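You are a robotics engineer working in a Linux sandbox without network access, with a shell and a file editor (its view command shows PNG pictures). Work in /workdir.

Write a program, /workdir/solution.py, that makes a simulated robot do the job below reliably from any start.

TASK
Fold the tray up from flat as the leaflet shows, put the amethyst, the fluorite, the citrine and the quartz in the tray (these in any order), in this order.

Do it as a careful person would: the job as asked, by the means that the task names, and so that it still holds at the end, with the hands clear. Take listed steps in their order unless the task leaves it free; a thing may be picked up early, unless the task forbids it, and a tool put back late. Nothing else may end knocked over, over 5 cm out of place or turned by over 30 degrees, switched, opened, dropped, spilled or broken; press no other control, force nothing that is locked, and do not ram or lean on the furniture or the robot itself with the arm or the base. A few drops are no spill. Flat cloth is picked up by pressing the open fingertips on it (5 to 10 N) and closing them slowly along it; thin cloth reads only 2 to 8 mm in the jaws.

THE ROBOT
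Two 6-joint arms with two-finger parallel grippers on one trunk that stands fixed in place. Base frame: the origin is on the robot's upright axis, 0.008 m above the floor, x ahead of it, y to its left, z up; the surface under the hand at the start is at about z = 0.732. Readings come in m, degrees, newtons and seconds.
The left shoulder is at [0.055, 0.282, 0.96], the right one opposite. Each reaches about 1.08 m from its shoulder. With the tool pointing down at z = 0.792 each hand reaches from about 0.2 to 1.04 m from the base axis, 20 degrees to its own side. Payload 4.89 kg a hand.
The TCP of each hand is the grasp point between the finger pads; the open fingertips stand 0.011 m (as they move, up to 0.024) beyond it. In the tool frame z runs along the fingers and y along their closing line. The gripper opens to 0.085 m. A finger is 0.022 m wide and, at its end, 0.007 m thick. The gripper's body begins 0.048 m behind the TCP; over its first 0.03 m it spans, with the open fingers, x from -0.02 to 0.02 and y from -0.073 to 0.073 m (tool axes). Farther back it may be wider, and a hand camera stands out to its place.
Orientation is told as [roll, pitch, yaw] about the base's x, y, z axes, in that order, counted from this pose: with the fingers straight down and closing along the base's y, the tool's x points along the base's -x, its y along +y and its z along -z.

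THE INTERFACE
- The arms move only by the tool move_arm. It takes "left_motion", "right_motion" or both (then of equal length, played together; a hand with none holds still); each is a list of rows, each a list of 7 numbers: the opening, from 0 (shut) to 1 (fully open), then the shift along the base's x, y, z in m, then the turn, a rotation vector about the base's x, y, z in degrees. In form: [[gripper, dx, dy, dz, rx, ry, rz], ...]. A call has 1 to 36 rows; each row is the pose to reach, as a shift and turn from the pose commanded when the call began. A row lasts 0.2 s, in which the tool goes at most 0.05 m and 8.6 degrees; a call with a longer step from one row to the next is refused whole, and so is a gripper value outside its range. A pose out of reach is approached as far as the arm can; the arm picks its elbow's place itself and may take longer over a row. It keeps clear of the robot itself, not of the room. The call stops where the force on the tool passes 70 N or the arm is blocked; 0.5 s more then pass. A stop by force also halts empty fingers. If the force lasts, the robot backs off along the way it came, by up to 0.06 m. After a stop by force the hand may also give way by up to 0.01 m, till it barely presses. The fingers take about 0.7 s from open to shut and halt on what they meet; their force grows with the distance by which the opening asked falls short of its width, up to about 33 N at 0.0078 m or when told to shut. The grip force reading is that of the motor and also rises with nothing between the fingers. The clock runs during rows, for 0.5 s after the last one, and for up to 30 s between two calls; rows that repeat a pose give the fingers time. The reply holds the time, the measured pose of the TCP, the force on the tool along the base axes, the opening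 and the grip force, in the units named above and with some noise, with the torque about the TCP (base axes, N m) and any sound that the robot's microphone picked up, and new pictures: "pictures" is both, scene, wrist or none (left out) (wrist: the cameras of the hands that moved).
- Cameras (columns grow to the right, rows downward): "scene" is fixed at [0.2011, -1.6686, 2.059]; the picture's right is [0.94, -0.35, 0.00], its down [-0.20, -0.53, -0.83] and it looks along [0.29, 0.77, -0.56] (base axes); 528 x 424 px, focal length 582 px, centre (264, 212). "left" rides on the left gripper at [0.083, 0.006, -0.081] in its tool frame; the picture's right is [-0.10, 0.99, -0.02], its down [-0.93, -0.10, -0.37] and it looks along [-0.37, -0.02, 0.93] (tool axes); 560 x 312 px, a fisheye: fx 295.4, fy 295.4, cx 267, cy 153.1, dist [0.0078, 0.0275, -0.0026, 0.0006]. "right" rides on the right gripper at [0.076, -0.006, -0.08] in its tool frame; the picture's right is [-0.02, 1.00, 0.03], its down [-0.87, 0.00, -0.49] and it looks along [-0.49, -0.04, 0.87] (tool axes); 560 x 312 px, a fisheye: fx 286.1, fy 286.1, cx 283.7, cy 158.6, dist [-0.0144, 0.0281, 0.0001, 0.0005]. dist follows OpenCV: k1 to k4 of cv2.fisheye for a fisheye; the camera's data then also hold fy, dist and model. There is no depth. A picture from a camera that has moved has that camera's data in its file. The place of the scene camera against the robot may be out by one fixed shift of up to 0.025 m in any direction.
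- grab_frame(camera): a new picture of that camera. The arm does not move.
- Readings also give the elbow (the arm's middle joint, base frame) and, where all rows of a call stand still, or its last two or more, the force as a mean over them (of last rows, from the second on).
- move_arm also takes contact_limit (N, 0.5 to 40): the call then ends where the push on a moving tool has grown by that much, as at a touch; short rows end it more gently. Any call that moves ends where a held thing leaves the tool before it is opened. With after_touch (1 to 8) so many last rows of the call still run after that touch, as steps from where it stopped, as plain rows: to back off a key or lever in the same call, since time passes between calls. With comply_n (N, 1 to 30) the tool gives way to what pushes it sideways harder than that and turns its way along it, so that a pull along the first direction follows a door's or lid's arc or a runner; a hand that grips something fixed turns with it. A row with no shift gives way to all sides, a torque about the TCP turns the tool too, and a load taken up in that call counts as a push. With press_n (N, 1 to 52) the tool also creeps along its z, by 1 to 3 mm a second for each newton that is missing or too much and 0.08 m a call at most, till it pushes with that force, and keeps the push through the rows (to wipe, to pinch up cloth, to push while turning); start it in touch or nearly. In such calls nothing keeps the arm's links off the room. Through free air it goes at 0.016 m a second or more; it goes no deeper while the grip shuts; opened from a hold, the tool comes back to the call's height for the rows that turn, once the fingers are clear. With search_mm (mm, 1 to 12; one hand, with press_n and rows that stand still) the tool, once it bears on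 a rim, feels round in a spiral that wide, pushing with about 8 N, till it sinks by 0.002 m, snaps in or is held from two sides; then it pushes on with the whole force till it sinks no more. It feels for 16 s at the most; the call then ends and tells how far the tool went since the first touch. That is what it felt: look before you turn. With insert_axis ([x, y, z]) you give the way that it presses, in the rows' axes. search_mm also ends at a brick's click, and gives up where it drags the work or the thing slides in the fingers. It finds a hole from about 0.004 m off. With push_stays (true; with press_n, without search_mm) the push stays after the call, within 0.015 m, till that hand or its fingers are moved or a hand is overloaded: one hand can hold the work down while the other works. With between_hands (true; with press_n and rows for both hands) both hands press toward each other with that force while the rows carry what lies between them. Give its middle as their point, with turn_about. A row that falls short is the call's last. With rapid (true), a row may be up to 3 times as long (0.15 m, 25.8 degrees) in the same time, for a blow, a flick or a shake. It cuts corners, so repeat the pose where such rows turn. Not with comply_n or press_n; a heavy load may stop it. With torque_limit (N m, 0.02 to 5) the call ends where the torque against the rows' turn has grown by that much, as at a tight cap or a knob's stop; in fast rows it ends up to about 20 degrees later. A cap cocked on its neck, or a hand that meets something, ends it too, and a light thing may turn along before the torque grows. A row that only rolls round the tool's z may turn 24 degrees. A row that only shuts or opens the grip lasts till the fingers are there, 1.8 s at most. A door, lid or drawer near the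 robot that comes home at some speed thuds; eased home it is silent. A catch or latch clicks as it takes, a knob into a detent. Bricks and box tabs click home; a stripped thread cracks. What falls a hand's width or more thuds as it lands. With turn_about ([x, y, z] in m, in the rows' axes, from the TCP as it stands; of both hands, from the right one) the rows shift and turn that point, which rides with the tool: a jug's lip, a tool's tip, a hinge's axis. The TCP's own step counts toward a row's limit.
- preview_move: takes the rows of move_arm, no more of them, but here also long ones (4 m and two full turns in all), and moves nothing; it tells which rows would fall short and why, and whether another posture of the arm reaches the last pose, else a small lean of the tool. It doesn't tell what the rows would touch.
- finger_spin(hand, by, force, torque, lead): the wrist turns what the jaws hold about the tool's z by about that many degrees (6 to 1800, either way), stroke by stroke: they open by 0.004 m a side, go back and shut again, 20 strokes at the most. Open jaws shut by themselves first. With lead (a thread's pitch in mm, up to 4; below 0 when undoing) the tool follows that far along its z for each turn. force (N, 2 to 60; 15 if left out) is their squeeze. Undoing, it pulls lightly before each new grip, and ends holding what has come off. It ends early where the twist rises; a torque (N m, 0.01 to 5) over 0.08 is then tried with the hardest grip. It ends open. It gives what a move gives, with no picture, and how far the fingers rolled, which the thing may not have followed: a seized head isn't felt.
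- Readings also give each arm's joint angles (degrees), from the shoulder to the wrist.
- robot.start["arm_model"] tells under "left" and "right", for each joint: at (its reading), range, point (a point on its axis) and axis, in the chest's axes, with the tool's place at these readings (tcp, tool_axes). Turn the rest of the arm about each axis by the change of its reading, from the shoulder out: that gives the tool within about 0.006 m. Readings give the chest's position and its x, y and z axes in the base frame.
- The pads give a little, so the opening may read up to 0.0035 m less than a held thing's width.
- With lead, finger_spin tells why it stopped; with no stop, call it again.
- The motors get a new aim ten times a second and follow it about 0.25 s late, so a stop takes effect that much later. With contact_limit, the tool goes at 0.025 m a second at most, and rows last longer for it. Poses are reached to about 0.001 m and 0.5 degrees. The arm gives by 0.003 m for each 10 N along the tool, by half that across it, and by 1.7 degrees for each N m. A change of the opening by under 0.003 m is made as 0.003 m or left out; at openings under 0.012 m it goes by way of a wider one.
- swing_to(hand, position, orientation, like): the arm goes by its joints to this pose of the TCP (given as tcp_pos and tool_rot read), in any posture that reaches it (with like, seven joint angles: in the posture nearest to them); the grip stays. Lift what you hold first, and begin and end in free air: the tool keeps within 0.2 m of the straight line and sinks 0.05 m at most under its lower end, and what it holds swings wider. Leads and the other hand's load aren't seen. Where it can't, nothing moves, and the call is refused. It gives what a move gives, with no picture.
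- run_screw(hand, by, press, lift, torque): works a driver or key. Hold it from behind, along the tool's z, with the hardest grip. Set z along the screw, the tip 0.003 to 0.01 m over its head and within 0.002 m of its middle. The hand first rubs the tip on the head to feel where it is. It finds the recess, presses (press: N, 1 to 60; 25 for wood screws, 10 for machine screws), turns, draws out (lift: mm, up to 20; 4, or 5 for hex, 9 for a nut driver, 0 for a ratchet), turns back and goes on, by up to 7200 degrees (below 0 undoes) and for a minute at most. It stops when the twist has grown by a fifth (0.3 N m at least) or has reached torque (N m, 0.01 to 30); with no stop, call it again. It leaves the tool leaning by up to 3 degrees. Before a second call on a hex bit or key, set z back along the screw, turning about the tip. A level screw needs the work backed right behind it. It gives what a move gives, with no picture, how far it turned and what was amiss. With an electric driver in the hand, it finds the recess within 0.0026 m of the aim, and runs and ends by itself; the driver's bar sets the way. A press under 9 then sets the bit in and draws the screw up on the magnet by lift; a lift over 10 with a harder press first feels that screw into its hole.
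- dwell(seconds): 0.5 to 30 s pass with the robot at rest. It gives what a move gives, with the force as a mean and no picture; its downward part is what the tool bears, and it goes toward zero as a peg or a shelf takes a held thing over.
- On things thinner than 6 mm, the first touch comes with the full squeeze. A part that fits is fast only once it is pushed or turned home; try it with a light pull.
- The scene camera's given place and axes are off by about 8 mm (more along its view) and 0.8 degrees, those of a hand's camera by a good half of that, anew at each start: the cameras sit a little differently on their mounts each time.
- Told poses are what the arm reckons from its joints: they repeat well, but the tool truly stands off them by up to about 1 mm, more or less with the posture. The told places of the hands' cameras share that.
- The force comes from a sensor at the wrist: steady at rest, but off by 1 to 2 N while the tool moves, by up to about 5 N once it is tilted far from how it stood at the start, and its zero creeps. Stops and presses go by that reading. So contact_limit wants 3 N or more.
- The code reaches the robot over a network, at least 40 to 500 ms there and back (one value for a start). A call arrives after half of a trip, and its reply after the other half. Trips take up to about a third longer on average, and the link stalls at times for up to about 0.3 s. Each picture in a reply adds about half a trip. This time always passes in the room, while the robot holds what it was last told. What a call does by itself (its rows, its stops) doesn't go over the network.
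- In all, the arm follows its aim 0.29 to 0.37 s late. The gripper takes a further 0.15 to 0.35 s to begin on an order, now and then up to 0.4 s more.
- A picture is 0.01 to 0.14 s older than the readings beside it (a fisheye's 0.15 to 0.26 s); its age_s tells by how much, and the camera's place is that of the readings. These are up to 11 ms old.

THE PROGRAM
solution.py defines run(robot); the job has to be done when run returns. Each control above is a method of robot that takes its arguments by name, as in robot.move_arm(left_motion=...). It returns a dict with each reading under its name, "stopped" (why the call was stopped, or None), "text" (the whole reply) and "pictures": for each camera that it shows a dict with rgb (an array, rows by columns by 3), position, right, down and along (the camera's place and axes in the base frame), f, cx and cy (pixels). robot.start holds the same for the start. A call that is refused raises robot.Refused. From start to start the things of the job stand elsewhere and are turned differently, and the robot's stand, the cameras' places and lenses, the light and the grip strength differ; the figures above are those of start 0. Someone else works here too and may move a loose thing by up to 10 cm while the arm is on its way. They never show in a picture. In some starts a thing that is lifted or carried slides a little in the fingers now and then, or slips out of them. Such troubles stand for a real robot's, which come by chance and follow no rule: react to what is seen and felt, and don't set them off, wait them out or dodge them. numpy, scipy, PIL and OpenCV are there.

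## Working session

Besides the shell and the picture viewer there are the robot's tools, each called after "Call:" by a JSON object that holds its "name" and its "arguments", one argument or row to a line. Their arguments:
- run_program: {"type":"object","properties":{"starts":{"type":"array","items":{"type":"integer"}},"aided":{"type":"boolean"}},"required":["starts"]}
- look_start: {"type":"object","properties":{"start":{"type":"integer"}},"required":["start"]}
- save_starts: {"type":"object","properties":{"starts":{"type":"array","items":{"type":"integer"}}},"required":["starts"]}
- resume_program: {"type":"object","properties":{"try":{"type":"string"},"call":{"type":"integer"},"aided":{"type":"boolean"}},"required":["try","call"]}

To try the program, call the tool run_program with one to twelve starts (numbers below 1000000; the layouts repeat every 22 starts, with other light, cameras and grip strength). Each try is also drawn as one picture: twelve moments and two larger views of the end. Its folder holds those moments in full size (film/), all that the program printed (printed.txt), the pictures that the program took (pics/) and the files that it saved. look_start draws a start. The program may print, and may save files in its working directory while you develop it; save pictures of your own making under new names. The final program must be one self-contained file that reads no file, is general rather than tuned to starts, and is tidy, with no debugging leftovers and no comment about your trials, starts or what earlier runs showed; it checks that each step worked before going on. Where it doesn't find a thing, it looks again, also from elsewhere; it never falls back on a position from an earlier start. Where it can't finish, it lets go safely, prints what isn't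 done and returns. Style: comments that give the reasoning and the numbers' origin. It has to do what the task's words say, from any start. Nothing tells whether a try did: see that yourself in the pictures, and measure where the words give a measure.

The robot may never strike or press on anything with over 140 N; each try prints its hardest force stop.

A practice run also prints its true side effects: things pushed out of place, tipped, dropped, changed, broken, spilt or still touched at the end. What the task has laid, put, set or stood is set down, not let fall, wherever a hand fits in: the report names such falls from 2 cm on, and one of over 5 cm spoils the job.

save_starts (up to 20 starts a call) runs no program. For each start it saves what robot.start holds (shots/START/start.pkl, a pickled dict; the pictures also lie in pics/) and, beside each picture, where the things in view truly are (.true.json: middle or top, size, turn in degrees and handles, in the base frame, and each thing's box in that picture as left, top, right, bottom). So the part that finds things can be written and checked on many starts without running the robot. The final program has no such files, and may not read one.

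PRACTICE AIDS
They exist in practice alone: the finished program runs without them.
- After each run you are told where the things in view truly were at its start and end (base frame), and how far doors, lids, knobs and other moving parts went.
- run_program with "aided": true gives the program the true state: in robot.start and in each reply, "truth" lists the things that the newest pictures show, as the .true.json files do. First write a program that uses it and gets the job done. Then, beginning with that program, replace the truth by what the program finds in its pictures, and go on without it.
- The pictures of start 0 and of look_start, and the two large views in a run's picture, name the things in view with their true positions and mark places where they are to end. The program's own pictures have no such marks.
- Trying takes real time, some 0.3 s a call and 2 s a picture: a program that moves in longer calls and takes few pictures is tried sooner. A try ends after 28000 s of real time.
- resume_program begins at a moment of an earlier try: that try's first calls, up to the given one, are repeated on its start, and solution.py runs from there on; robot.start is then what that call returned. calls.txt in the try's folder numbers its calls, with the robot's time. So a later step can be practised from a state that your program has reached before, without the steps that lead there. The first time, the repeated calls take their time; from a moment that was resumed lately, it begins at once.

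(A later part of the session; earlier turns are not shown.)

Call:
{"name": "run_program", "arguments": {
  "starts": [11001,13204,15405,17608,19809,22010]
}}

```text
start 11001: the program ran to its end; ended at 934 s after 409 calls; force stops 0; side effects: none; picture: runs/050_start11001/film.png
truly, at the start (base frame, m): tray middle [0.766, 0.246, 0.737], turned 138.0 degrees; amethyst middle [0.735, 0.575, 0.757], turned 91.0 degrees; tray inside top [0.763, 0.243, 0.738], turned 138.0 degrees; fluorite middle [0.961, 0.454, 0.757], turned 36.0 degrees; citrine middle [0.733, -0.031, 0.757], turned 154.0 degrees; quartz middle [0.828, -0.013, 0.756], turned -130.0 degrees; tray right inner wall middle [0.631, 0.368, 0.737], turned to 0.0 degrees (shut 90.0, open 0.0); tray right wall top middle [0.651, 0.35, 0.737], turned to 0.0 degrees (shut 90.0, open 0.0); tray right outer wall middle [0.671, 0.332, 0.737], turned to 0.0 degrees (shut 90.0, open 0.0); tray right back ear middle [0.607, 0.266, 0.737], turned to 0.0 degrees (shut 90.0, open 0.0); tray right front ear middle [0.731, 0.402, 0.737], turned to 0.0 degrees (shut 90.0, open 0.0); plaster tub middle [0.667, 0.729, 0.785], turned 109.0 degrees; tray back wall middle [0.703, 0.177, 0.737], turned to 0.0 degrees (shut 90.0, open 0.0); tray front wall middle [0.828, 0.316, 0.737], turned to 0.0 degrees (shut 90.0, open 0.0); tray left back ear middle [0.801, 0.091, 0.737], turned to 0.0 degrees (shut 90.0, open 0.0)
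truly, at the end (base frame, m): tray middle [0.714, 0.129, 0.737], turned -84.0 degrees; amethyst middle [0.68, 0.162, 0.76], turned 5.0 degrees; tray inside top [0.718, 0.129, 0.738], turned -84.0 degrees; fluorite middle [0.744, 0.168, 0.76], turned 6.0 degrees; citrine middle [0.751, 0.095, 0.76], turned -174.0 degrees; quartz middle [0.687, 0.088, 0.759], turned -174.0 degrees; tray left wall top middle [0.704, 0.228, 0.785], turned to 90.8 degrees (shut 90.0, open 0.0); tray left outer wall middle [0.703, 0.232, 0.761], turned to 89.4 degrees (shut 90.0, open 0.0); tray left inner wall middle [0.704, 0.225, 0.761], turned to 88.4 degrees (shut 90.0, open 0.0); plaster tub middle [0.667, 0.729, 0.785], turned 109.0 degrees
truly, parts that move: tray right inner wall turns from 90 (shut) to 0 (open) degrees: 0 at the start, 0 to 102 on the way, 90.4 at the end; tray right wall top turns from 90 (shut) to 0 (open) degrees: 0 at the start, 0 to 99.7 on the way, 88.7 at the end; tray right outer wall turns from 90 (shut) to 0 (open) degrees: 0 at the start, 0 to 90.5 on the way, 89.4 at the end; tray right back ear turns from 90 (shut) to 0 (open) degrees: 0 at the start, -24.1 to 165 on the way, 89.6 at the end; tray right front ear turns from 90 (shut) to 0 (open) degrees: 0 at the start, -26.7 to 167.4 on the way, 89.6 at the end; tray back wall turns from 90 (shut) to 0 (open) degrees: 0 at the start, 0 to 144.6 on the way, 89.4 at the end; tray front wall turns from 90 (shut) to 0 (open) degrees: 0 at the start, 0 to 145.6 on the way, 90.4 at the end; tray left back ear turns from 90 (shut) to 0 (open) degrees: 0 at the start, -24.1 to 166 on the way, 89.6 at the end

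start 13204: the program ran to its end; ended at 789 s after 334 calls; force stops 0; side effects: none; picture: runs/050_start13204/film.png
truly, at the start (base frame, m): tray middle [0.788, -0.093, 0.746], turned 81.0 degrees; amethyst middle [1.011, 0.222, 0.768], turned 131.0 degrees; tray inside top [0.784, -0.093, 0.748], turned 81.0 degrees; fluorite middle [0.834, 0.25, 0.769], turned -133.0 degrees; citrine middle [0.706, -0.409, 0.768], turned 65.0 degrees; quartz middle [0.984, -0.117, 0.765], turned -99.0 degrees; tray left inner wall middle [0.759, -0.273, 0.746], turned to 0.0 degrees (shut 90.0, open 0.0); tray left wall top middle [0.764, -0.246, 0.746], turned to 0.0 degrees (shut 90.0, open 0.0); tray left back ear middle [0.677, -0.207, 0.746], turned to 0.0 degrees (shut 90.0, open 0.0); tray left outer wall middle [0.768, -0.219, 0.746], turned to 0.0 degrees (shut 90.0, open 0.0); tray left front ear middle [0.858, -0.237, 0.746], turned to 0.0 degrees (shut 90.0, open 0.0); tray right back ear middle [0.719, 0.05, 0.746], turned to 0.0 degrees (shut 90.0, open 0.0); tray right inner wall middle [0.817, 0.086, 0.746], turned to 0.0 degrees (shut 90.0, open 0.0); tray back wall middle [0.696, -0.078, 0.746], turned to 0.0 degrees (shut 90.0, open 0.0); tray right wall top middle [0.813, 0.06, 0.746], turned to 0.0 degrees (shut 90.0, open 0.0); tray right outer wall middle [0.809, 0.033, 0.746], turned to 0.0 degrees (shut 90.0, open 0.0)
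truly, at the end (base frame, m): tray middle [0.722, -0.018, 0.746], turned -88.0 degrees; amethyst middle [0.69, 0.019, 0.771], turned -179.0 degrees; tray inside top [0.726, -0.017, 0.748], turned -88.0 degrees; fluorite middle [0.752, 0.021, 0.772], turned -179.0 degrees; citrine middle [0.691, -0.054, 0.771], turned 3.0 degrees; quartz middle [0.755, -0.053, 0.768], turned -178.0 degrees
truly, parts that move: tray left inner wall turns from 90 (shut) to 0 (open) degrees: 0 at the start, 0 to 108.7 on the way, 89.9 at the end; tray left wall top turns from 90 (shut) to 0 (open) degrees: 0 at the start, 0 to 99.7 on the way, 89.2 at the end; tray left back ear turns from 90 (shut) to 0 (open) degrees: 0 at the start, -26.4 to 166.8 on the way, 89.6 at the end; tray left outer wall turns from 90 (shut) to 0 (open) degrees: 0 at the start, 0 to 90.6 on the way, 89.4 at the end; tray left front ear turns from 90 (shut) to 0 (open) degrees: 0 at the start, -23.8 to 168.1 on the way, 89.6 at the end; tray right back ear turns from 90 (shut) to 0 (open) degrees: 0 at the start, -26.4 to 169.3 on the way, 89.6 at the end; tray right inner wall turns from 90 (shut) to 0 (open) degrees: 0 at the start, 0 to 108.4 on the way, 90.2 at the end; tray back wall turns from 90 (shut) to 0 (open) degrees: 0 at the start, 0 to 145.5 on the way, 89.4 at the end

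start 15405: the program ran to its end; ended at 842 s after 342 calls; force stops 0; side effects: none; picture: runs/050_start15405/film.png
truly, at the start (base frame, m): tray middle [0.792, 0.1, 0.743], turned 72.0 degrees; amethyst middle [0.722, 0.368, 0.764], turned -5.0 degrees; tray inside top [0.788, 0.101, 0.745], turned 72.0 degrees; fluorite middle [1.001, 0.417, 0.765], turned -143.0 degrees; citrine middle [0.769, -0.189, 0.765], turned 40.0 degrees; quartz middle [0.724, -0.323, 0.762], turned -162.0 degrees; tray left inner wall middle [0.735, -0.073, 0.743], turned to 0.0 degrees (shut 90.0, open 0.0); tray left back ear middle [0.664, 0.005, 0.743], turned to 0.0 degrees (shut 90.0, open 0.0); tray left wall top middle [0.744, -0.047, 0.743], turned to 0.0 degrees (shut 90.0, open 0.0); tray right back ear middle [0.746, 0.253, 0.743], turned to 0.0 degrees (shut 90.0, open 0.0); tray left outer wall middle [0.752, -0.021, 0.743], turned to 0.0 degrees (shut 90.0, open 0.0); tray right inner wall middle [0.849, 0.272, 0.743], turned to 0.0 degrees (shut 90.0, open 0.0); tray right wall top middle [0.841, 0.247, 0.743], turned to 0.0 degrees (shut 90.0, open 0.0); tray back wall middle [0.704, 0.129, 0.743], turned to 0.0 degrees (shut 90.0, open 0.0); tray right outer wall middle [0.832, 0.221, 0.743], turned to 0.0 degrees (shut 90.0, open 0.0); tray left front ear middle [0.838, -0.053, 0.743], turned to 0.0 degrees (shut 90.0, open 0.0)
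truly, at the end (base frame, m): tray middle [0.749, 0.165, 0.743], turned -87.0 degrees; amethyst middle [0.779, 0.204, 0.767], turned 3.0 degrees; tray inside top [0.753, 0.165, 0.745], turned -87.0 degrees; fluorite middle [0.718, 0.201, 0.768], turned -176.0 degrees; citrine middle [0.782, 0.13, 0.768], turned 3.0 degrees; quartz middle [0.72, 0.126, 0.765], turned -177.0 degrees; tray left wall top middle [0.744, 0.265, 0.792], turned to 86.6 degrees (shut 90.0, open 0.0); tray left outer wall middle [0.744, 0.269, 0.768], turned to 89.4 degrees (shut 90.0, open 0.0); tray left inner wall middle [0.744, 0.261, 0.768], turned to 92.5 degrees (shut 90.0, open 0.0); mounted jay middle [0.949, -0.434, 0.848], turned -50.0 degrees; book middle [0.907, 0.63, 0.848], turned -37.0 degrees; tray front wall middle [0.68, 0.161, 0.768], turned to 89.9 degrees (shut 90.0, open 0.0)
truly, parts that move: tray left inner wall turns from 90 (shut) to 0 (open) degrees: 0 at the start, 0 to 109.2 on the way, 92.5 at the end; tray left back ear turns from 90 (shut) to 0 (open) degrees: 0 at the start, -21.5 to 164.5 on the way, 89.6 at the end; tray left wall top turns from 90 (shut) to 0 (open) degrees: 0 at the start, 0 to 98.7 on the way, 86.6 at the end; tray right back ear turns from 90 (shut) to 0 (open) degrees: 0 at the start, -21.5 to 166.9 on the way, 89.6 at the end; tray left outer wall turns from 90 (shut) to 0 (open) degrees: 0 at the start, 0 to 90.5 on the way, 89.4 at the end; tray right inner wall turns from 90 (shut) to 0 (open) degrees: 0 at the start, 0 to 100.3 on the way, 90.9 at the end; tray right wall top turns from 90 (shut) to 0 (open) degrees: 0 at the start, 0 to 99.8 on the way, 88.2 at the end; tray back wall turns from 90 (shut) to 0 (open) degrees: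 0 at the start, 0 to 143.7 on the way, 89.4 at the end

start 17608: the program ran to its end; ended at 988 s after 346 calls; force stops 0; side effects: none; picture: runs/050_start17608/film.png
truly, at the start (base frame, m): tray middle [0.824, 0.177, 0.746], turned -131.0 degrees; amethyst middle [0.77, 0.46, 0.767], turned -87.0 degrees; tray inside top [0.827, 0.175, 0.747], turned -131.0 degrees; fluorite middle [1.054, 0.434, 0.766], turned 9.0 degrees; citrine middle [0.878, -0.221, 0.767], turned 102.0 degrees; quartz middle [0.94, -0.102, 0.765], turned -91.0 degrees; tray right inner wall middle [0.706, 0.039, 0.746], turned to 0.0 degrees (shut 90.0, open 0.0); tray front wall middle [0.754, 0.238, 0.746], turned to 0.0 degrees (shut 90.0, open 0.0); tray left front ear middle [0.84, 0.336, 0.746], turned to 0.0 degrees (shut 90.0, open 0.0); tray right wall top middle [0.723, 0.06, 0.746], turned to 0.0 degrees (shut 90.0, open 0.0); tray right outer wall middle [0.741, 0.081, 0.746], turned to 0.0 degrees (shut 90.0, open 0.0); tray right front ear middle [0.67, 0.138, 0.746], turned to 0.0 degrees (shut 90.0, open 0.0); tray right back ear middle [0.809, 0.019, 0.746], turned to 0.0 degrees (shut 90.0, open 0.0); tray left outer wall middle [0.907, 0.274, 0.746], turned to 0.0 degrees (shut 90.0, open 0.0); tray left wall top middle [0.925, 0.295, 0.746], turned to 0.0 degrees (shut 90.0, open 0.0); tray left inner wall middle [0.943, 0.315, 0.746], turned to 0.0 degrees (shut 90.0, open 0.0)
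truly, at the end (base frame, m): tray middle [0.8, 0.063, 0.746], turned 91.0 degrees; amethyst middle [0.832, 0.1, 0.77], turned 0.0 degrees; tray inside top [0.796, 0.063, 0.747], turned 91.0 degrees; fluorite middle [0.768, 0.1, 0.769], turned 0.0 degrees; citrine middle [0.769, 0.025, 0.77], turned -180.0 degrees; quartz middle [0.834, 0.026, 0.768], turned 179.0 degrees
truly, parts that move: tray right inner wall turns from 90 (shut) to 0 (open) degrees: 0 at the start, 0 to 108.8 on the way, 91.4 at the end; tray front wall turns from 90 (shut) to 0 (open) degrees: 0 at the start, 0 to 144.3 on the way, 89.4 at the end; tray left front ear turns from 90 (shut) to 0 (open) degrees: 0 at the start, -23.2 to 164.7 on the way, 89.6 at the end; tray right wall top turns from 90 (shut) to 0 (open) degrees: 0 at the start, 0 to 98.7 on the way, 87.8 at the end; tray right outer wall turns from 90 (shut) to 0 (open) degrees: 0 at the start, 0 to 90.5 on the way, 89.4 at the end; tray right front ear turns from 90 (shut) to 0 (open) degrees: 0 at the start, -23.2 to 165.5 on the way, 89.6 at the end; tray right back ear turns from 90 (shut) to 0 (open) degrees: 0 at the start, -20.6 to 166.4 on the way, 89.6 at the end; tray left outer wall turns from 90 (shut) to 0 (open) degrees: 0 at the start, 0 to 90.5 on the way, 89.4 at the end

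start 19809: the program ran to its end; ended at 946 s after 324 calls; force stops 0; side effects: none; picture: runs/050_start19809/film.png
truly, at the start (base frame, m): tray middle [0.777, -0.077, 0.751], turned -52.0 degrees; amethyst middle [0.806, 0.358, 0.77], turned 31.0 degrees; tray inside top [0.78, -0.074, 0.752], turned -52.0 degrees; fluorite middle [0.829, 0.229, 0.77], turned 92.0 degrees; citrine middle [0.977, -0.43, 0.77], turned -128.0 degrees; quartz middle [0.963, -0.327, 0.769], turned 170.0 degrees; tray left inner wall middle [0.664, 0.066, 0.751], turned to 0.0 degrees (shut 90.0, open 0.0); tray left wall top middle [0.681, 0.045, 0.751], turned to 0.0 degrees (shut 90.0, open 0.0); tray left front ear middle [0.624, -0.031, 0.751], turned to 0.0 degrees (shut 90.0, open 0.0); tray left outer wall middle [0.698, 0.023, 0.751], turned to 0.0 degrees (shut 90.0, open 0.0); tray left back ear middle [0.768, 0.083, 0.751], turned to 0.0 degrees (shut 90.0, open 0.0); tray front wall middle [0.703, -0.134, 0.751], turned to 0.0 degrees (shut 90.0, open 0.0); tray back wall middle [0.85, -0.019, 0.751], turned to 0.0 degrees (shut 90.0, open 0.0)
truly, at the end (base frame, m): tray middle [0.74, -0.027, 0.751], turned 85.0 degrees; amethyst middle [0.712, 0.013, 0.773], turned -4.0 degrees; tray inside top [0.736, -0.027, 0.752], turned 85.0 degrees; fluorite middle [0.777, 0.007, 0.773], turned -4.0 degrees; citrine middle [0.706, -0.062, 0.773], turned -5.0 degrees; quartz middle [0.771, -0.067, 0.772], turned 174.0 degrees
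truly, parts that move: tray left inner wall turns from 90 (shut) to 0 (open) degrees: 0 at the start, 0 to 109.2 on the way, 91.1 at the end; tray left wall top turns from 90 (shut) to 0 (open) degrees: 0 at the start, 0 to 98.9 on the way, 88 at the end; tray left front ear turns from 90 (shut) to 0 (open) degrees: 0 at the start, -22.3 to 166.9 on the way, 89.6 at the end; tray left outer wall turns from 90 (shut) to 0 (open) degrees: 0 at the start, 0 to 90.5 on the way, 89.4 at the end; tray left back ear turns from 90 (shut) to 0 (open) degrees: 0 at the start, -25 to 165.9 on the way, 89.6 at the end; tray front wall turns from 90 (shut) to 0 (open) degrees: 0 at the start, 0 to 144 on the way, 89.4 at the end; tray back wall turns from 90 (shut) to 0 (open) degrees: 0 at the start, 0 to 145 on the way, 90.2 at the end; tray right front ear turns from 90 (shut) to 0 (open) degrees: 0 at the start, -22.3 to 167.7 on the way, 89.6 at the end

start 22010: the program ran to its end; ended at 956 s after 425 calls; force stops 0; side effects: none; picture: runs/050_start22010/film.png
truly, at the start (base frame, m): tray middle [0.835, 0.101, 0.75], turned -124.0 degrees; amethyst middle [0.778, 0.308, 0.769], turned 37.0 degrees; tray inside top [0.839, 0.099, 0.752], turned -124.0 degrees; fluorite middle [0.886, 0.434, 0.772], turned -64.0 degrees; citrine middle [0.783, -0.386, 0.772], turned -111.0 degrees; quartz middle [0.945, -0.156, 0.768], turned -22.0 degrees; tray left front ear middle [0.833, 0.261, 0.75], turned to 0.0 degrees (shut 90.0, open 0.0); tray front wall middle [0.758, 0.154, 0.75], turned to 0.0 degrees (shut 90.0, open 0.0); tray right inner wall middle [0.733, -0.049, 0.75], turned to 0.0 degrees (shut 90.0, open 0.0); tray right wall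 top middle [0.749, -0.027, 0.75], turned to 0.0 degrees (shut 90.0, open 0.0); tray right front ear middle [0.686, 0.045, 0.75], turned to 0.0 degrees (shut 90.0, open 0.0)
truly, at the end (base frame, m): tray middle [0.764, 0.24, 0.75], turned 89.0 degrees; amethyst middle [0.734, 0.277, 0.772], turned -1.0 degrees; tray inside top [0.76, 0.24, 0.752], turned 89.0 degrees; fluorite middle [0.797, 0.276, 0.775], turned -2.0 degrees; citrine middle [0.733, 0.203, 0.775], turned 179.0 degrees; quartz middle [0.797, 0.202, 0.771], turned 0.0 degrees; tray right wall top middle [0.766, 0.34, 0.798], turned to 87.8 degrees (shut 90.0, open 0.0); tray right outer wall middle [0.766, 0.343, 0.774], turned to 89.4 degrees (shut 90.0, open 0.0); tray right inner wall middle [0.766, 0.336, 0.775], turned to 91.3 degrees (shut 90.0, open 0.0); tray back wall middle [0.695, 0.241, 0.774], turned to 90.0 degrees (shut 90.0, open 0.0); bark perch log middle [0.938, -0.545, 0.857], turned 175.0 degrees
truly, parts that move: tray left front ear turns from 90 (shut) to 0 (open) degrees: 0 at the start, -24.5 to 166.7 on the way, 89.6 at the end; tray front wall turns from 90 (shut) to 0 (open) degrees: 0 at the start, 0 to 144.8 on the way, 89.4 at the end; tray right inner wall turns from 90 (shut) to 0 (open) degrees: 0 at the start, 0 to 109.3 on the way, 91.3 at the end; tray right wall top turns from 90 (shut) to 0 (open) degrees: 0 at the start, 0 to 99.1 on the way, 87.8 at the end; tray right front ear turns from 90 (shut) to 0 (open) degrees: 0 at the start, -24.5 to 165.8 on the way, 89.6 at the end; tray left inner wall turns from 90 (shut) to 0 (open) degrees: 0 at the start, 0 to 108.8 on the way, 92.6 at the end; tray left wall top turns from 90 (shut) to 0 (open) degrees: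 0 at the start, 0 to 99.7 on the way, 86.6 at the end; tray left outer wall turns from 90 (shut) to 0 (open) degrees: 0 at the start, 0 to 90.5 on the way, 89.4 at the end
```

Call:
{"name": "run_program", "arguments": {
  "starts": [24212,26415,28616,30817,33019,35220]
}}

```text
start 24212: the program ran to its end; ended at 932 s after 349 calls; force stops 0; side effects: none; picture: runs/051_start24212/film.png
truly, at the start (base frame, m): tray middle [0.793, -0.107, 0.748], turned 43.0 degrees; amethyst middle [0.813, 0.155, 0.768], turned -78.0 degrees; tray inside top [0.79, -0.104, 0.749], turned 43.0 degrees; fluorite middle [0.738, 0.294, 0.768], turned 22.0 degrees; citrine middle [0.643, -0.332, 0.767], turned 88.0 degrees; quartz middle [0.746, -0.334, 0.768], turned -32.0 degrees; tray left inner wall middle [0.659, -0.23, 0.748], turned to 0.0 degrees (shut 90.0, open 0.0); tray left wall top middle [0.679, -0.212, 0.748], turned to 0.0 degrees (shut 90.0, open 0.0); tray left front ear middle [0.759, -0.263, 0.748], turned to 0.0 degrees (shut 90.0, open 0.0); tray left outer wall middle [0.699, -0.193, 0.748], turned to 0.0 degrees (shut 90.0, open 0.0); mounted finch middle [0.727, 0.476, 0.823], turned 24.0 degrees; tray left back ear middle [0.635, -0.128, 0.748], turned to 0.0 degrees (shut 90.0, open 0.0); tray right back ear middle [0.827, 0.049, 0.748], turned to 0.0 degrees (shut 90.0, open 0.0); tray back wall middle [0.73, -0.039, 0.748], turned to 0.0 degrees (shut 90.0, open 0.0); tray front wall middle [0.856, -0.176, 0.748], turned to 0.0 degrees (shut 90.0, open 0.0); tray right wall top middle [0.907, -0.002, 0.748], turned to 0.0 degrees (shut 90.0, open 0.0)
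truly, at the end (base frame, m): tray middle [0.728, -0.124, 0.748], turned -93.0 degrees; amethyst middle [0.764, -0.089, 0.771], turned -4.0 degrees; tray inside top [0.732, -0.124, 0.749], turned -93.0 degrees; fluorite middle [0.699, -0.085, 0.771], turned -3.0 degrees; citrine middle [0.695, -0.159, 0.77], turned -3.0 degrees; quartz middle [0.759, -0.163, 0.771], turned -3.0 degrees; mounted finch middle [0.727, 0.476, 0.823], turned 24.0 degrees; tray right wall top middle [0.722, -0.224, 0.796], turned to 89.1 degrees (shut 90.0, open 0.0); tray right outer wall middle [0.722, -0.228, 0.772], turned to 89.4 degrees (shut 90.0, open 0.0)
truly, parts that move: tray left inner wall turns from 90 (shut) to 0 (open) degrees: 0 at the start, 0 to 108.9 on the way, 91 at the end; tray left wall top turns from 90 (shut) to 0 (open) degrees: 0 at the start, 0 to 99.2 on the way, 88.2 at the end; tray left front ear turns from 90 (shut) to 0 (open) degrees: 0 at the start, -25.1 to 166 on the way, 89.6 at the end; tray left outer wall turns from 90 (shut) to 0 (open) degrees: 0 at the start, 0 to 90.5 on the way, 89.4 at the end; tray left back ear turns from 90 (shut) to 0 (open) degrees: 0 at the start, -27.3 to 166.2 on the way, 89.6 at the end; tray right back ear turns from 90 (shut) to 0 (open) degrees: 0 at the start, -27.3 to 167.6 on the way, 89.6 at the end; tray back wall turns from 90 (shut) to 0 (open) degrees: 0 at the start, 0 to 145.8 on the way, 89.4 at the end; tray front wall turns from 90 (shut) to 0 (open) degrees: 0 at the start, 0 to 145 on the way, 90.1 at the end

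start 26415: the program ran to its end; ended at 682 s after 270 calls; force stops 0; side effects: none; picture: runs/051_start26415/film.png
truly, at the start (base frame, m): tray middle [0.681, -0.071, 0.75], turned -106.0 degrees; amethyst middle [0.829, 0.245, 0.772], turned -131.0 degrees; tray inside top [0.685, -0.072, 0.752], turned -106.0 degrees; fluorite middle [0.783, 0.346, 0.772], turned -93.0 degrees; citrine middle [0.785, -0.321, 0.77], turned 104.0 degrees; quartz middle [0.995, -0.296, 0.769], turned 109.0 degrees; tray right inner wall middle [0.632, -0.245, 0.75], turned to 0.0 degrees (shut 90.0, open 0.0); tray right wall top middle [0.639, -0.22, 0.75], turned to 0.0 degrees (shut 90.0, open 0.0); tray right outer wall middle [0.646, -0.193, 0.75], turned to 0.0 degrees (shut 90.0, open 0.0); tray right front ear middle [0.557, -0.171, 0.75], turned to 0.0 degrees (shut 90.0, open 0.0); tray right back ear middle [0.734, -0.221, 0.75], turned to 0.0 degrees (shut 90.0, open 0.0); tray front wall middle [0.592, -0.045, 0.75], turned to 0.0 degrees (shut 90.0, open 0.0); tray back wall middle [0.771, -0.096, 0.75], turned to 0.0 degrees (shut 90.0, open 0.0); tray left inner wall middle [0.731, 0.104, 0.75], turned to 0.0 degrees (shut 90.0, open 0.0); tray left front ear middle [0.629, 0.08, 0.75], turned to 0.0 degrees (shut 90.0, open 0.0); tray left wall top middle [0.724, 0.078, 0.75], turned to 0.0 degrees (shut 90.0, open 0.0)
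truly, at the end (base frame, m): tray middle [0.696, -0.03, 0.75], turned 84.0 degrees; amethyst middle [0.829, 0.245, 0.772], turned -131.0 degrees; tray inside top [0.692, -0.029, 0.752], turned 84.0 degrees; fluorite middle [0.783, 0.346, 0.772], turned -93.0 degrees; citrine middle [0.785, -0.321, 0.77], turned 104.0 degrees; quartz middle [0.995, -0.296, 0.769], turned 109.0 degrees; mounted finch middle [0.827, 0.552, 0.826], turned 133.0 degrees; tray left wall top middle [0.681, -0.163, 0.791], turned to 26.2 degrees (shut 90.0, open 0.0); tray left inner wall middle [0.683, -0.144, 0.806], turned to 74.2 degrees (shut 90.0, open 0.0)
truly, parts that move: tray right inner wall turns from 90 (shut) to 0 (open) degrees: 0 at the start, 0 to 5.1 on the way, 1.3 at the end; tray right wall top turns from 90 (shut) to 0 (open) degrees: 0 at the start, 0 to 6.2 on the way, 1.3 at the end; tray right outer wall turns from 90 (shut) to 0 (open) degrees: 0 at the start, 0 to 75.2 on the way, 10.9 at the end; tray right front ear turns from 90 (shut) to 0 (open) degrees: 0 at the start, -23.2 to 166.7 on the way, 80.7 at the end; tray right back ear turns from 90 (shut) to 0 (open) degrees: 0 at the start, -25 to 165.3 on the way, 78.4 at the end; tray front wall turns from 90 (shut) to 0 (open) degrees: 0 at the start, 0 to 144.3 on the way, 86.4 at the end; tray back wall turns from 90 (shut) to 0 (open) degrees: 0 at the start, 0 to 145 on the way, 78.8 at the end; tray left inner wall turns from 90 (shut) to 0 (open) degrees: 0 at the start, 0 to 127.9 on the way, 74.2 at the end
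Stopped: the tabs of an end wall don't go into their slots. Not done: folding the tray, putting in the amethyst, putting in the fluorite, putting in the citrine, putting in the quartz.

start 28616: the program ran to its end; ended at 791 s after 341 calls; force stops 0; side effects: none; picture: runs/051_start28616/film.png
truly, at the start (base frame, m): tray middle [0.761, -0.025, 0.736], turned -137.0 degrees; amethyst middle [0.835, 0.391, 0.754], turned 26.0 degrees; tray inside top [0.763, -0.028, 0.737], turned -137.0 degrees; fluorite middle [0.952, 0.32, 0.755], turned -157.0 degrees; citrine middle [0.717, -0.277, 0.755], turned -50.0 degrees; quartz middle [0.873, -0.348, 0.754], turned 157.0 degrees; tray right back ear middle [0.729, -0.181, 0.736], turned to 0.0 degrees (shut 90.0, open 0.0); tray right inner wall middle [0.628, -0.149, 0.736], turned to 0.0 degrees (shut 90.0, open 0.0); tray right wall top middle [0.648, -0.131, 0.736], turned to 0.0 degrees (shut 90.0, open 0.0); tray right outer wall middle [0.668, -0.112, 0.736], turned to 0.0 degrees (shut 90.0, open 0.0); tray right front ear middle [0.603, -0.047, 0.736], turned to 0.0 degrees (shut 90.0, open 0.0); tray back wall middle [0.825, -0.093, 0.736], turned to 0.0 degrees (shut 90.0, open 0.0); tray left front ear middle [0.793, 0.131, 0.736], turned to 0.0 degrees (shut 90.0, open 0.0); tray front wall middle [0.697, 0.043, 0.736], turned to 0.0 degrees (shut 90.0, open 0.0); mounted finch middle [0.775, 0.564, 0.811], turned 168.0 degrees; tray left outer wall middle [0.854, 0.062, 0.736], turned to 0.0 degrees (shut 90.0, open 0.0)
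truly, at the end (base frame, m): tray middle [0.724, -0.043, 0.736], turned 87.0 degrees; amethyst middle [0.696, -0.005, 0.757], turned -3.0 degrees; tray inside top [0.72, -0.043, 0.737], turned 87.0 degrees; fluorite middle [0.76, -0.008, 0.758], turned 177.0 degrees; citrine middle [0.755, -0.083, 0.758], turned -3.0 degrees; quartz middle [0.69, -0.079, 0.757], turned 178.0 degrees; mounted finch middle [0.775, 0.564, 0.811], turned 168.0 degrees
truly, parts that move: tray right back ear turns from 90 (shut) to 0 (open) degrees: 0 at the start, -24.2 to 168.3 on the way, 89.6 at the end; tray right inner wall turns from 90 (shut) to 0 (open) degrees: 0 at the start, 0 to 108.9 on the way, 90.4 at the end; tray right wall top turns from 90 (shut) to 0 (open) degrees: 0 at the start, 0 to 99.8 on the way, 88.7 at the end; tray right outer wall turns from 90 (shut) to 0 (open) degrees: 0 at the start, 0 to 90.6 on the way, 89.4 at the end; tray right front ear turns from 90 (shut) to 0 (open) degrees: 0 at the start, -24.6 to 166.1 on the way, 89.6 at the end; tray back wall turns from 90 (shut) to 0 (open) degrees: 0 at the start, 0 to 144.7 on the way, 90.1 at the end; tray left front ear turns from 90 (shut) to 0 (open) degrees: 0 at the start, -24.6 to 166.9 on the way, 89.6 at the end; tray front wall turns from 90 (shut) to 0 (open) degrees: 0 at the start, 0 to 144.8 on the way, 89.4 at the end

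start 30817: the program ran to its end; ended at 754 s after 311 calls; force stops 0; side effects: none; picture: runs/051_start30817/film.png
truly, at the start (base frame, m): tray middle [0.817, -0.238, 0.739], turned -73.0 degrees; amethyst middle [0.888, 0.301, 0.761], turned 113.0 degrees; tray inside top [0.821, -0.236, 0.741], turned -73.0 degrees; fluorite middle [0.838, 0.144, 0.761], turned -131.0 degrees; citrine middle [0.597, -0.387, 0.76], turned -3.0 degrees; quartz middle [0.739, -0.529, 0.758], turned -27.0 degrees; tray right front ear middle [0.768, -0.389, 0.739], turned to 0.0 degrees (shut 90.0, open 0.0); tray front wall middle [0.728, -0.265, 0.739], turned to 0.0 degrees (shut 90.0, open 0.0); tray right outer wall middle [0.855, -0.359, 0.739], turned to 0.0 degrees (shut 90.0, open 0.0); tray right wall top middle [0.863, -0.385, 0.739], turned to 0.0 degrees (shut 90.0, open 0.0); tray right inner wall middle [0.871, -0.411, 0.739], turned to 0.0 degrees (shut 90.0, open 0.0); tray left inner wall middle [0.763, -0.064, 0.739], turned to 0.0 degrees (shut 90.0, open 0.0); tray left front ear middle [0.691, -0.14, 0.739], turned to 0.0 degrees (shut 90.0, open 0.0); tray left wall top middle [0.771, -0.09, 0.739], turned to 0.0 degrees (shut 90.0, open 0.0); tray left outer wall middle [0.779, -0.116, 0.739], turned to 0.0 degrees (shut 90.0, open 0.0); tray right back ear middle [0.943, -0.335, 0.739], turned to 0.0 degrees (shut 90.0, open 0.0)
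truly, at the end (base frame, m): tray middle [0.675, -0.009, 0.739], turned 83.0 degrees; amethyst middle [0.649, 0.032, 0.764], turned 174.0 degrees; tray inside top [0.671, -0.008, 0.741], turned 83.0 degrees; fluorite middle [0.712, 0.025, 0.764], turned 174.0 degrees; citrine middle [0.705, -0.049, 0.763], turned -7.0 degrees; quartz middle [0.641, -0.041, 0.761], turned -7.0 degrees
truly, parts that move: tray right front ear turns from 90 (shut) to 0 (open) degrees: 0 at the start, -26.1 to 166.6 on the way, 89.6 at the end; tray front wall turns from 90 (shut) to 0 (open) degrees: 0 at the start, 0 to 145.3 on the way, 89.4 at the end; tray right outer wall turns from 90 (shut) to 0 (open) degrees: 0 at the start, 0 to 90.5 on the way, 89.4 at the end; tray right wall top turns from 90 (shut) to 0 (open) degrees: 0 at the start, 0 to 99.1 on the way, 89.1 at the end; tray right inner wall turns from 90 (shut) to 0 (open) degrees: 0 at the start, 0 to 99.5 on the way, 90.1 at the end; tray left inner wall turns from 90 (shut) to 0 (open) degrees: 0 at the start, 0 to 99.4 on the way, 89.8 at the end; tray left front ear turns from 90 (shut) to 0 (open) degrees: 0 at the start, -26.1 to 167.1 on the way, 89.6 at the end; tray left wall top turns from 90 (shut) to 0 (open) degrees: 0 at the start, 0 to 98.7 on the way, 89.3 at the end

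start 33019: the program ran to its end; ended at 861 s after 346 calls; force stops 0; side effects: none; picture: runs/051_start33019/film.png
truly, at the start (base frame, m): tray middle [0.868, 0.035, 0.735], turned -99.0 degrees; amethyst middle [0.84, 0.306, 0.755], turned 60.0 degrees; tray inside top [0.872, 0.035, 0.736], turned -99.0 degrees; fluorite middle [0.707, 0.214, 0.756], turned -11.0 degrees; citrine middle [0.774, -0.267, 0.755], turned -108.0 degrees; quartz middle [0.881, -0.385, 0.755], turned -37.0 degrees; tray left front ear middle [0.799, 0.179, 0.735], turned to 0.0 degrees (shut 90.0, open 0.0); tray front wall middle [0.776, 0.05, 0.735], turned to 0.0 degrees (shut 90.0, open 0.0); tray left inner wall middle [0.898, 0.215, 0.735], turned to 0.0 degrees (shut 90.0, open 0.0); tray left wall top middle [0.893, 0.188, 0.735], turned to 0.0 degrees (shut 90.0, open 0.0); tray left outer wall middle [0.889, 0.161, 0.735], turned to 0.0 degrees (shut 90.0, open 0.0); specimen jar middle [0.932, -0.543, 0.805], turned 66.0 degrees; tray right inner wall middle [0.839, -0.144, 0.735], turned to 0.0 degrees (shut 90.0, open 0.0); tray right front ear middle [0.757, -0.079, 0.735], turned to 0.0 degrees (shut 90.0, open 0.0); tray right wall top middle [0.843, -0.118, 0.735], turned to 0.0 degrees (shut 90.0, open 0.0)
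truly, at the end (base frame, m): tray middle [0.712, 0.023, 0.735], turned 92.0 degrees; amethyst middle [0.68, 0.058, 0.758], turned 2.0 degrees; tray inside top [0.708, 0.023, 0.736], turned 92.0 degrees; fluorite middle [0.743, 0.06, 0.759], turned 1.0 degrees; citrine middle [0.745, -0.013, 0.758], turned -178.0 degrees; quartz middle [0.682, -0.014, 0.758], turned 2.0 degrees
truly, parts that move: tray left front ear turns from 90 (shut) to 0 (open) degrees: 0 at the start, -21.8 to 166.3 on the way, 89.6 at the end; tray front wall turns from 90 (shut) to 0 (open) degrees: 0 at the start, 0 to 143.8 on the way, 89.4 at the end; tray left inner wall turns from 90 (shut) to 0 (open) degrees: 0 at the start, 0 to 108.4 on the way, 89.7 at the end; tray left wall top turns from 90 (shut) to 0 (open) degrees: 0 at the start, 0 to 99 on the way, 89.4 at the end; tray left outer wall turns from 90 (shut) to 0 (open) degrees: 0 at the start, 0 to 90.5 on the way, 89.4 at the end; tray right inner wall turns from 90 (shut) to 0 (open) degrees: 0 at the start, 0 to 109.4 on the way, 90.2 at the end; tray right front ear turns from 90 (shut) to 0 (open) degrees: 0 at the start, -21.8 to 164.9 on the way, 89.6 at the end; tray right wall top turns from 90 (shut) to 0 (open) degrees: 0 at the start, 0 to 98.6 on the way, 88.9 at the end

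start 35220: the program ran to its end; ended at 872 s after 354 calls; force stops 0; side effects: none; picture: runs/051_start35220/film.png
truly, at the start (base frame, m): tray middle [0.723, -0.038, 0.737], turned -112.0 degrees; amethyst middle [0.86, 0.221, 0.756], turned -21.0 degrees; tray inside top [0.727, -0.039, 0.739], turned -112.0 degrees; fluorite middle [0.649, 0.192, 0.758], turned 172.0 degrees; citrine middle [0.924, -0.251, 0.756], turned 100.0 degrees; quartz middle [0.927, -0.102, 0.755], turned 74.0 degrees; tray right inner wall middle [0.656, -0.207, 0.737], turned to 0.0 degrees (shut 90.0, open 0.0); tray right wall top middle [0.666, -0.182, 0.737], turned to 0.0 degrees (shut 90.0, open 0.0); tray right outer wall middle [0.676, -0.156, 0.737], turned to 0.0 degrees (shut 90.0, open 0.0); tray right front ear middle [0.59, -0.125, 0.737], turned to 0.0 degrees (shut 90.0, open 0.0); tray right back ear middle [0.76, -0.193, 0.737], turned to 0.0 degrees (shut 90.0, open 0.0); tray left front ear middle [0.687, 0.117, 0.737], turned to 0.0 degrees (shut 90.0, open 0.0); tray left inner wall middle [0.791, 0.131, 0.737], turned to 0.0 degrees (shut 90.0, open 0.0); tray left wall top middle [0.781, 0.106, 0.737], turned to 0.0 degrees (shut 90.0, open 0.0); tray left outer wall middle [0.771, 0.081, 0.737], turned to 0.0 degrees (shut 90.0, open 0.0); tray front wall middle [0.637, -0.003, 0.737], turned to 0.0 degrees (shut 90.0, open 0.0)
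truly, at the end (base frame, m): tray middle [0.688, -0.02, 0.737], turned 92.0 degrees; amethyst middle [0.721, 0.017, 0.759], turned 2.0 degrees; tray inside top [0.684, -0.02, 0.739], turned 92.0 degrees; fluorite middle [0.656, 0.016, 0.761], turned -178.0 degrees; citrine middle [0.657, -0.057, 0.759], turned -178.0 degrees; quartz middle [0.722, -0.056, 0.758], turned 2.0 degrees; bark perch log middle [0.927, -0.472, 0.844], turned -9.0 degrees
truly, parts that move: tray right inner wall turns from 90 (shut) to 0 (open) degrees: 0 at the start, 0 to 108.2 on the way, 91.6 at the end; tray right wall top turns from 90 (shut) to 0 (open) degrees: 0 at the start, 0 to 99.5 on the way, 87.5 at the end; tray right outer wall turns from 90 (shut) to 0 (open) degrees: 0 at the start, 0 to 90.5 on the way, 89.4 at the end; tray right front ear turns from 90 (shut) to 0 (open) degrees: 0 at the start, -25.1 to 166.4 on the way, 89.6 at the end; tray right back ear turns from 90 (shut) to 0 (open) degrees: 0 at the start, -25.7 to 166.8 on the way, 89.6 at the end; tray left front ear turns from 90 (shut) to 0 (open) degrees: 0 at the start, -25.1 to 166.6 on the way, 89.6 at the end; tray left inner wall turns from 90 (shut) to 0 (open) degrees: 0 at the start, 0 to 109 on the way, 91.7 at the end; tray left wall top turns from 90 (shut) to 0 (open) degrees: 0 at the start, 0 to 98.7 on the way, 87.5 at the end
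```

```bash
cd /workdir; for d in runs/050_* runs/051_*; do echo $d $(wc -c < $d/printed.txt); cat $d/printed.txt; done
```

```text
runs/050_start11001 0
runs/050_start13204 0
runs/050_start15405 0
runs/050_start17608 0
runs/050_start19809 0
runs/050_start22010 0
runs/051_start24212 0
runs/051_start26415 185
Stopped: the tabs of an end wall don't go into their slots. Not done: folding the tray, putting in the amethyst, putting in the fluorite, putting in the citrine, putting in the quartz.
runs/051_start28616 0
runs/051_start30817 0
runs/051_start33019 0
runs/051_start35220 0
```

View /workdir/runs/051_start26415/film.png

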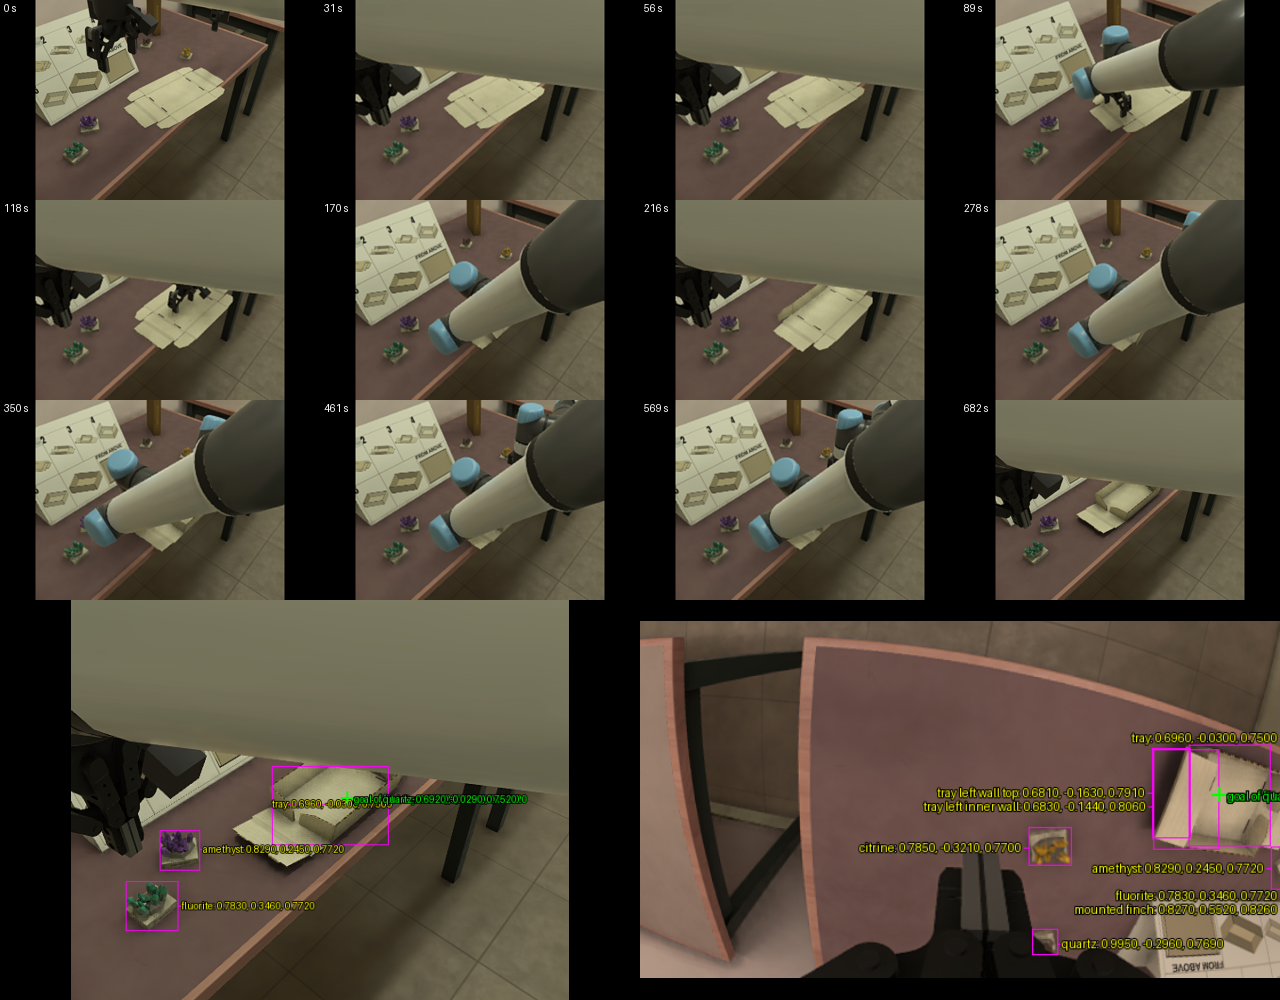

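```bash
cd /workdir; cp solution.py tmp/final_v1.py; cp -r src tmp/src_v1; sed -n 130,275p runs/051_start26415/calls.txt | cut -c1-150 | tr '\n' ';' | cut -c1-7000; echo; cat build.sh res.sh sum.sh; wc -l src/*
```

```text
130 358.1 s move_arm;131 361.1 s move_arm;132 362.8 s move_arm;133 366.6 s move_arm;134 369.5 s move_arm;135 371.2 s move_arm;136 374.8 s move_arm;137 380.5 s move_arm;138 383.0 s move_arm;139 384.7 s move_arm;140 387.2 s move_arm;141 387.5 s grab_frame;142 389.7 s move_arm;143 392.0 s move_arm;144 394.8 s move_arm;145 395.1 s grab_frame;146 398.4 s move_arm;147 402.7 s move_arm;148 405.3 s move_arm;149 408.1 s move_arm;150 408.6 s grab_frame;151 412.2 s move_arm;152 417.9 s move_arm;153 420.4 s move_arm;154 422.1 s move_arm;155 424.7 s move_arm;156 424.9 s grab_frame;157 428.5 s move_arm;158 432.8 s move_arm;159 436.5 s move_arm;160 447.3 s dwell;161 451.4 s move_arm;162 453.4 s move_arm;163 455.3 s move_arm;164 457.4 s move_arm;165 459.1 s move_arm;166 461.2 s move_arm;167 462.4 s move_arm;168 464.1 s move_arm;169 466.2 s move_arm;170 467.7 s move_arm;171 469.3 s move_arm;172 470.4 s move_arm;173 472.0 s move_arm;174 473.5 s move_arm;175 475.0 s move_arm;176 477.3 s move_arm;177 479.2 s move_arm;178 481.8 s move_arm;179 483.5 s move_arm;180 485.8 s move_arm;181 488.4 s move_arm;182 490.9 s move_arm;183 492.6 s move_arm;184 495.0 s move_arm;185 495.3 s grab_frame;186 498.5 s move_arm;187 501.4 s move_arm;188 504.0 s move_arm;189 506.7 s move_arm;190 508.4 s move_arm;191 510.1 s move_arm;192 512.6 s move_arm;193 514.6 s move_arm;194 516.8 s move_arm;195 518.9 s move_arm;196 520.7 s move_arm;197 522.2 s move_arm;198 524.6 s move_arm;199 525.7 s move_arm;200 528.1 s move_arm;201 530.0 s move_arm;202 533.0 s move_arm;203 534.8 s move_arm;204 537.1 s move_arm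;205 539.6 s move_arm;206 542.1 s move_arm;207 543.8 s move_arm;208 546.1 s move_arm;209 546.4 s grab_frame;210 549.6 s move_arm;211 552.5 s move_arm;212 555.0 s move_arm;213 557.9 s move_arm;214 559.6 s move_arm;215 561.4 s move_arm;216 563.7 s move_arm;217 565.9 s move_arm;218 567.4 s move_arm;219 569.1 s move_arm;220 570.2 s move_arm;221 571.8 s move_arm;222 573.3 s move_arm;223 574.8 s move_arm;224 576.4 s move_arm;225 578.3 s move_arm;226 580.9 s move_arm;227 582.6 s move_arm;228 584.9 s move_arm;229 587.4 s move_arm;230 590.0 s move_arm;231 591.7 s move_arm;232 594.1 s move_arm;233 594.4 s grab_frame;234 597.5 s move_arm;235 600.5 s move_arm;236 603.0 s move_arm;237 605.1 s move_arm;238 606.8 s move_arm;239 608.6 s move_arm;240 610.3 s move_arm;241 612.5 s move_arm;242 614.0 s move_arm;243 615.2 s move_arm;244 616.3 s move_arm;245 617.8 s move_arm;246 619.4 s move_arm;247 621.5 s move_arm;248 623.1 s move_arm;249 625.0 s move_arm;250 627.3 s move_arm;251 629.0 s move_arm;252 631.4 s move_arm;253 633.9 s move_arm;254 636.4 s move_arm;255 638.1 s move_arm;256 640.4 s move_arm;257 640.7 s grab_frame;258 642.8 s move_arm;259 647.3 s move_arm;260 650.2 s move_arm;261 650.5 s grab_frame;262 658.7 s move_arm;263 661.4 s move_arm;264 663.7 s move_arm;265 666.8 s move_arm;266 669.1 s move_arm;267 670.8 s move_arm;268 674.7 s move_arm;269 675.0 s grab_frame;270 681.6 s move_arm;

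#!/bin/bash
# build.sh        -> final program;  build.sh 0|1 -> with dev wrapper (1 = verbose)
cd /workdir; cat src/*.py > solution.py
if [ -n "$1" ]; then echo "VERBOSE=$1" >> solution.py; cat dev/wrap.py $2 >> solution.py; fi
python3 -m py_compile solution.py && wc -l solution.py
#!/bin/bash
# res.sh RUN CALL 'python body using b (Bench), robot' [verbose] -> builds a solution.py for resume_program
cd /workdir; python3 - "$@" <<'P'
import sys,glob,zlib,base64
d=glob.glob(f'/workdir/runs/{sys.argv[1]}*')[0]; blob=base64.b64encode(zlib.compress(open(f'{d}/state{sys.argv[2]}.pkl','rb').read())).decode()
open('/workdir/tmp/x.py','w').write(f"def _run(robot):\n    b=restore(robot,'{blob}')\n"+''.join('    '+l+'\n' for l in sys.argv[3].split('\n')))
P
./build.sh ${4:-1} tmp/x.py
#!/bin/bash
# compact summary of the last N runs' logs
for d in $(./last.sh ${1:-1}); do echo "== $(basename $d)"; python3 dev/sum.py $d/log.txt; done
  209 src/1_core.py
  122 src/2_view.py
  277 src/3_tray.py
  166 src/4_table.py
  157 src/5_strokes.py
  664 src/6_job.py
 1595 total
```

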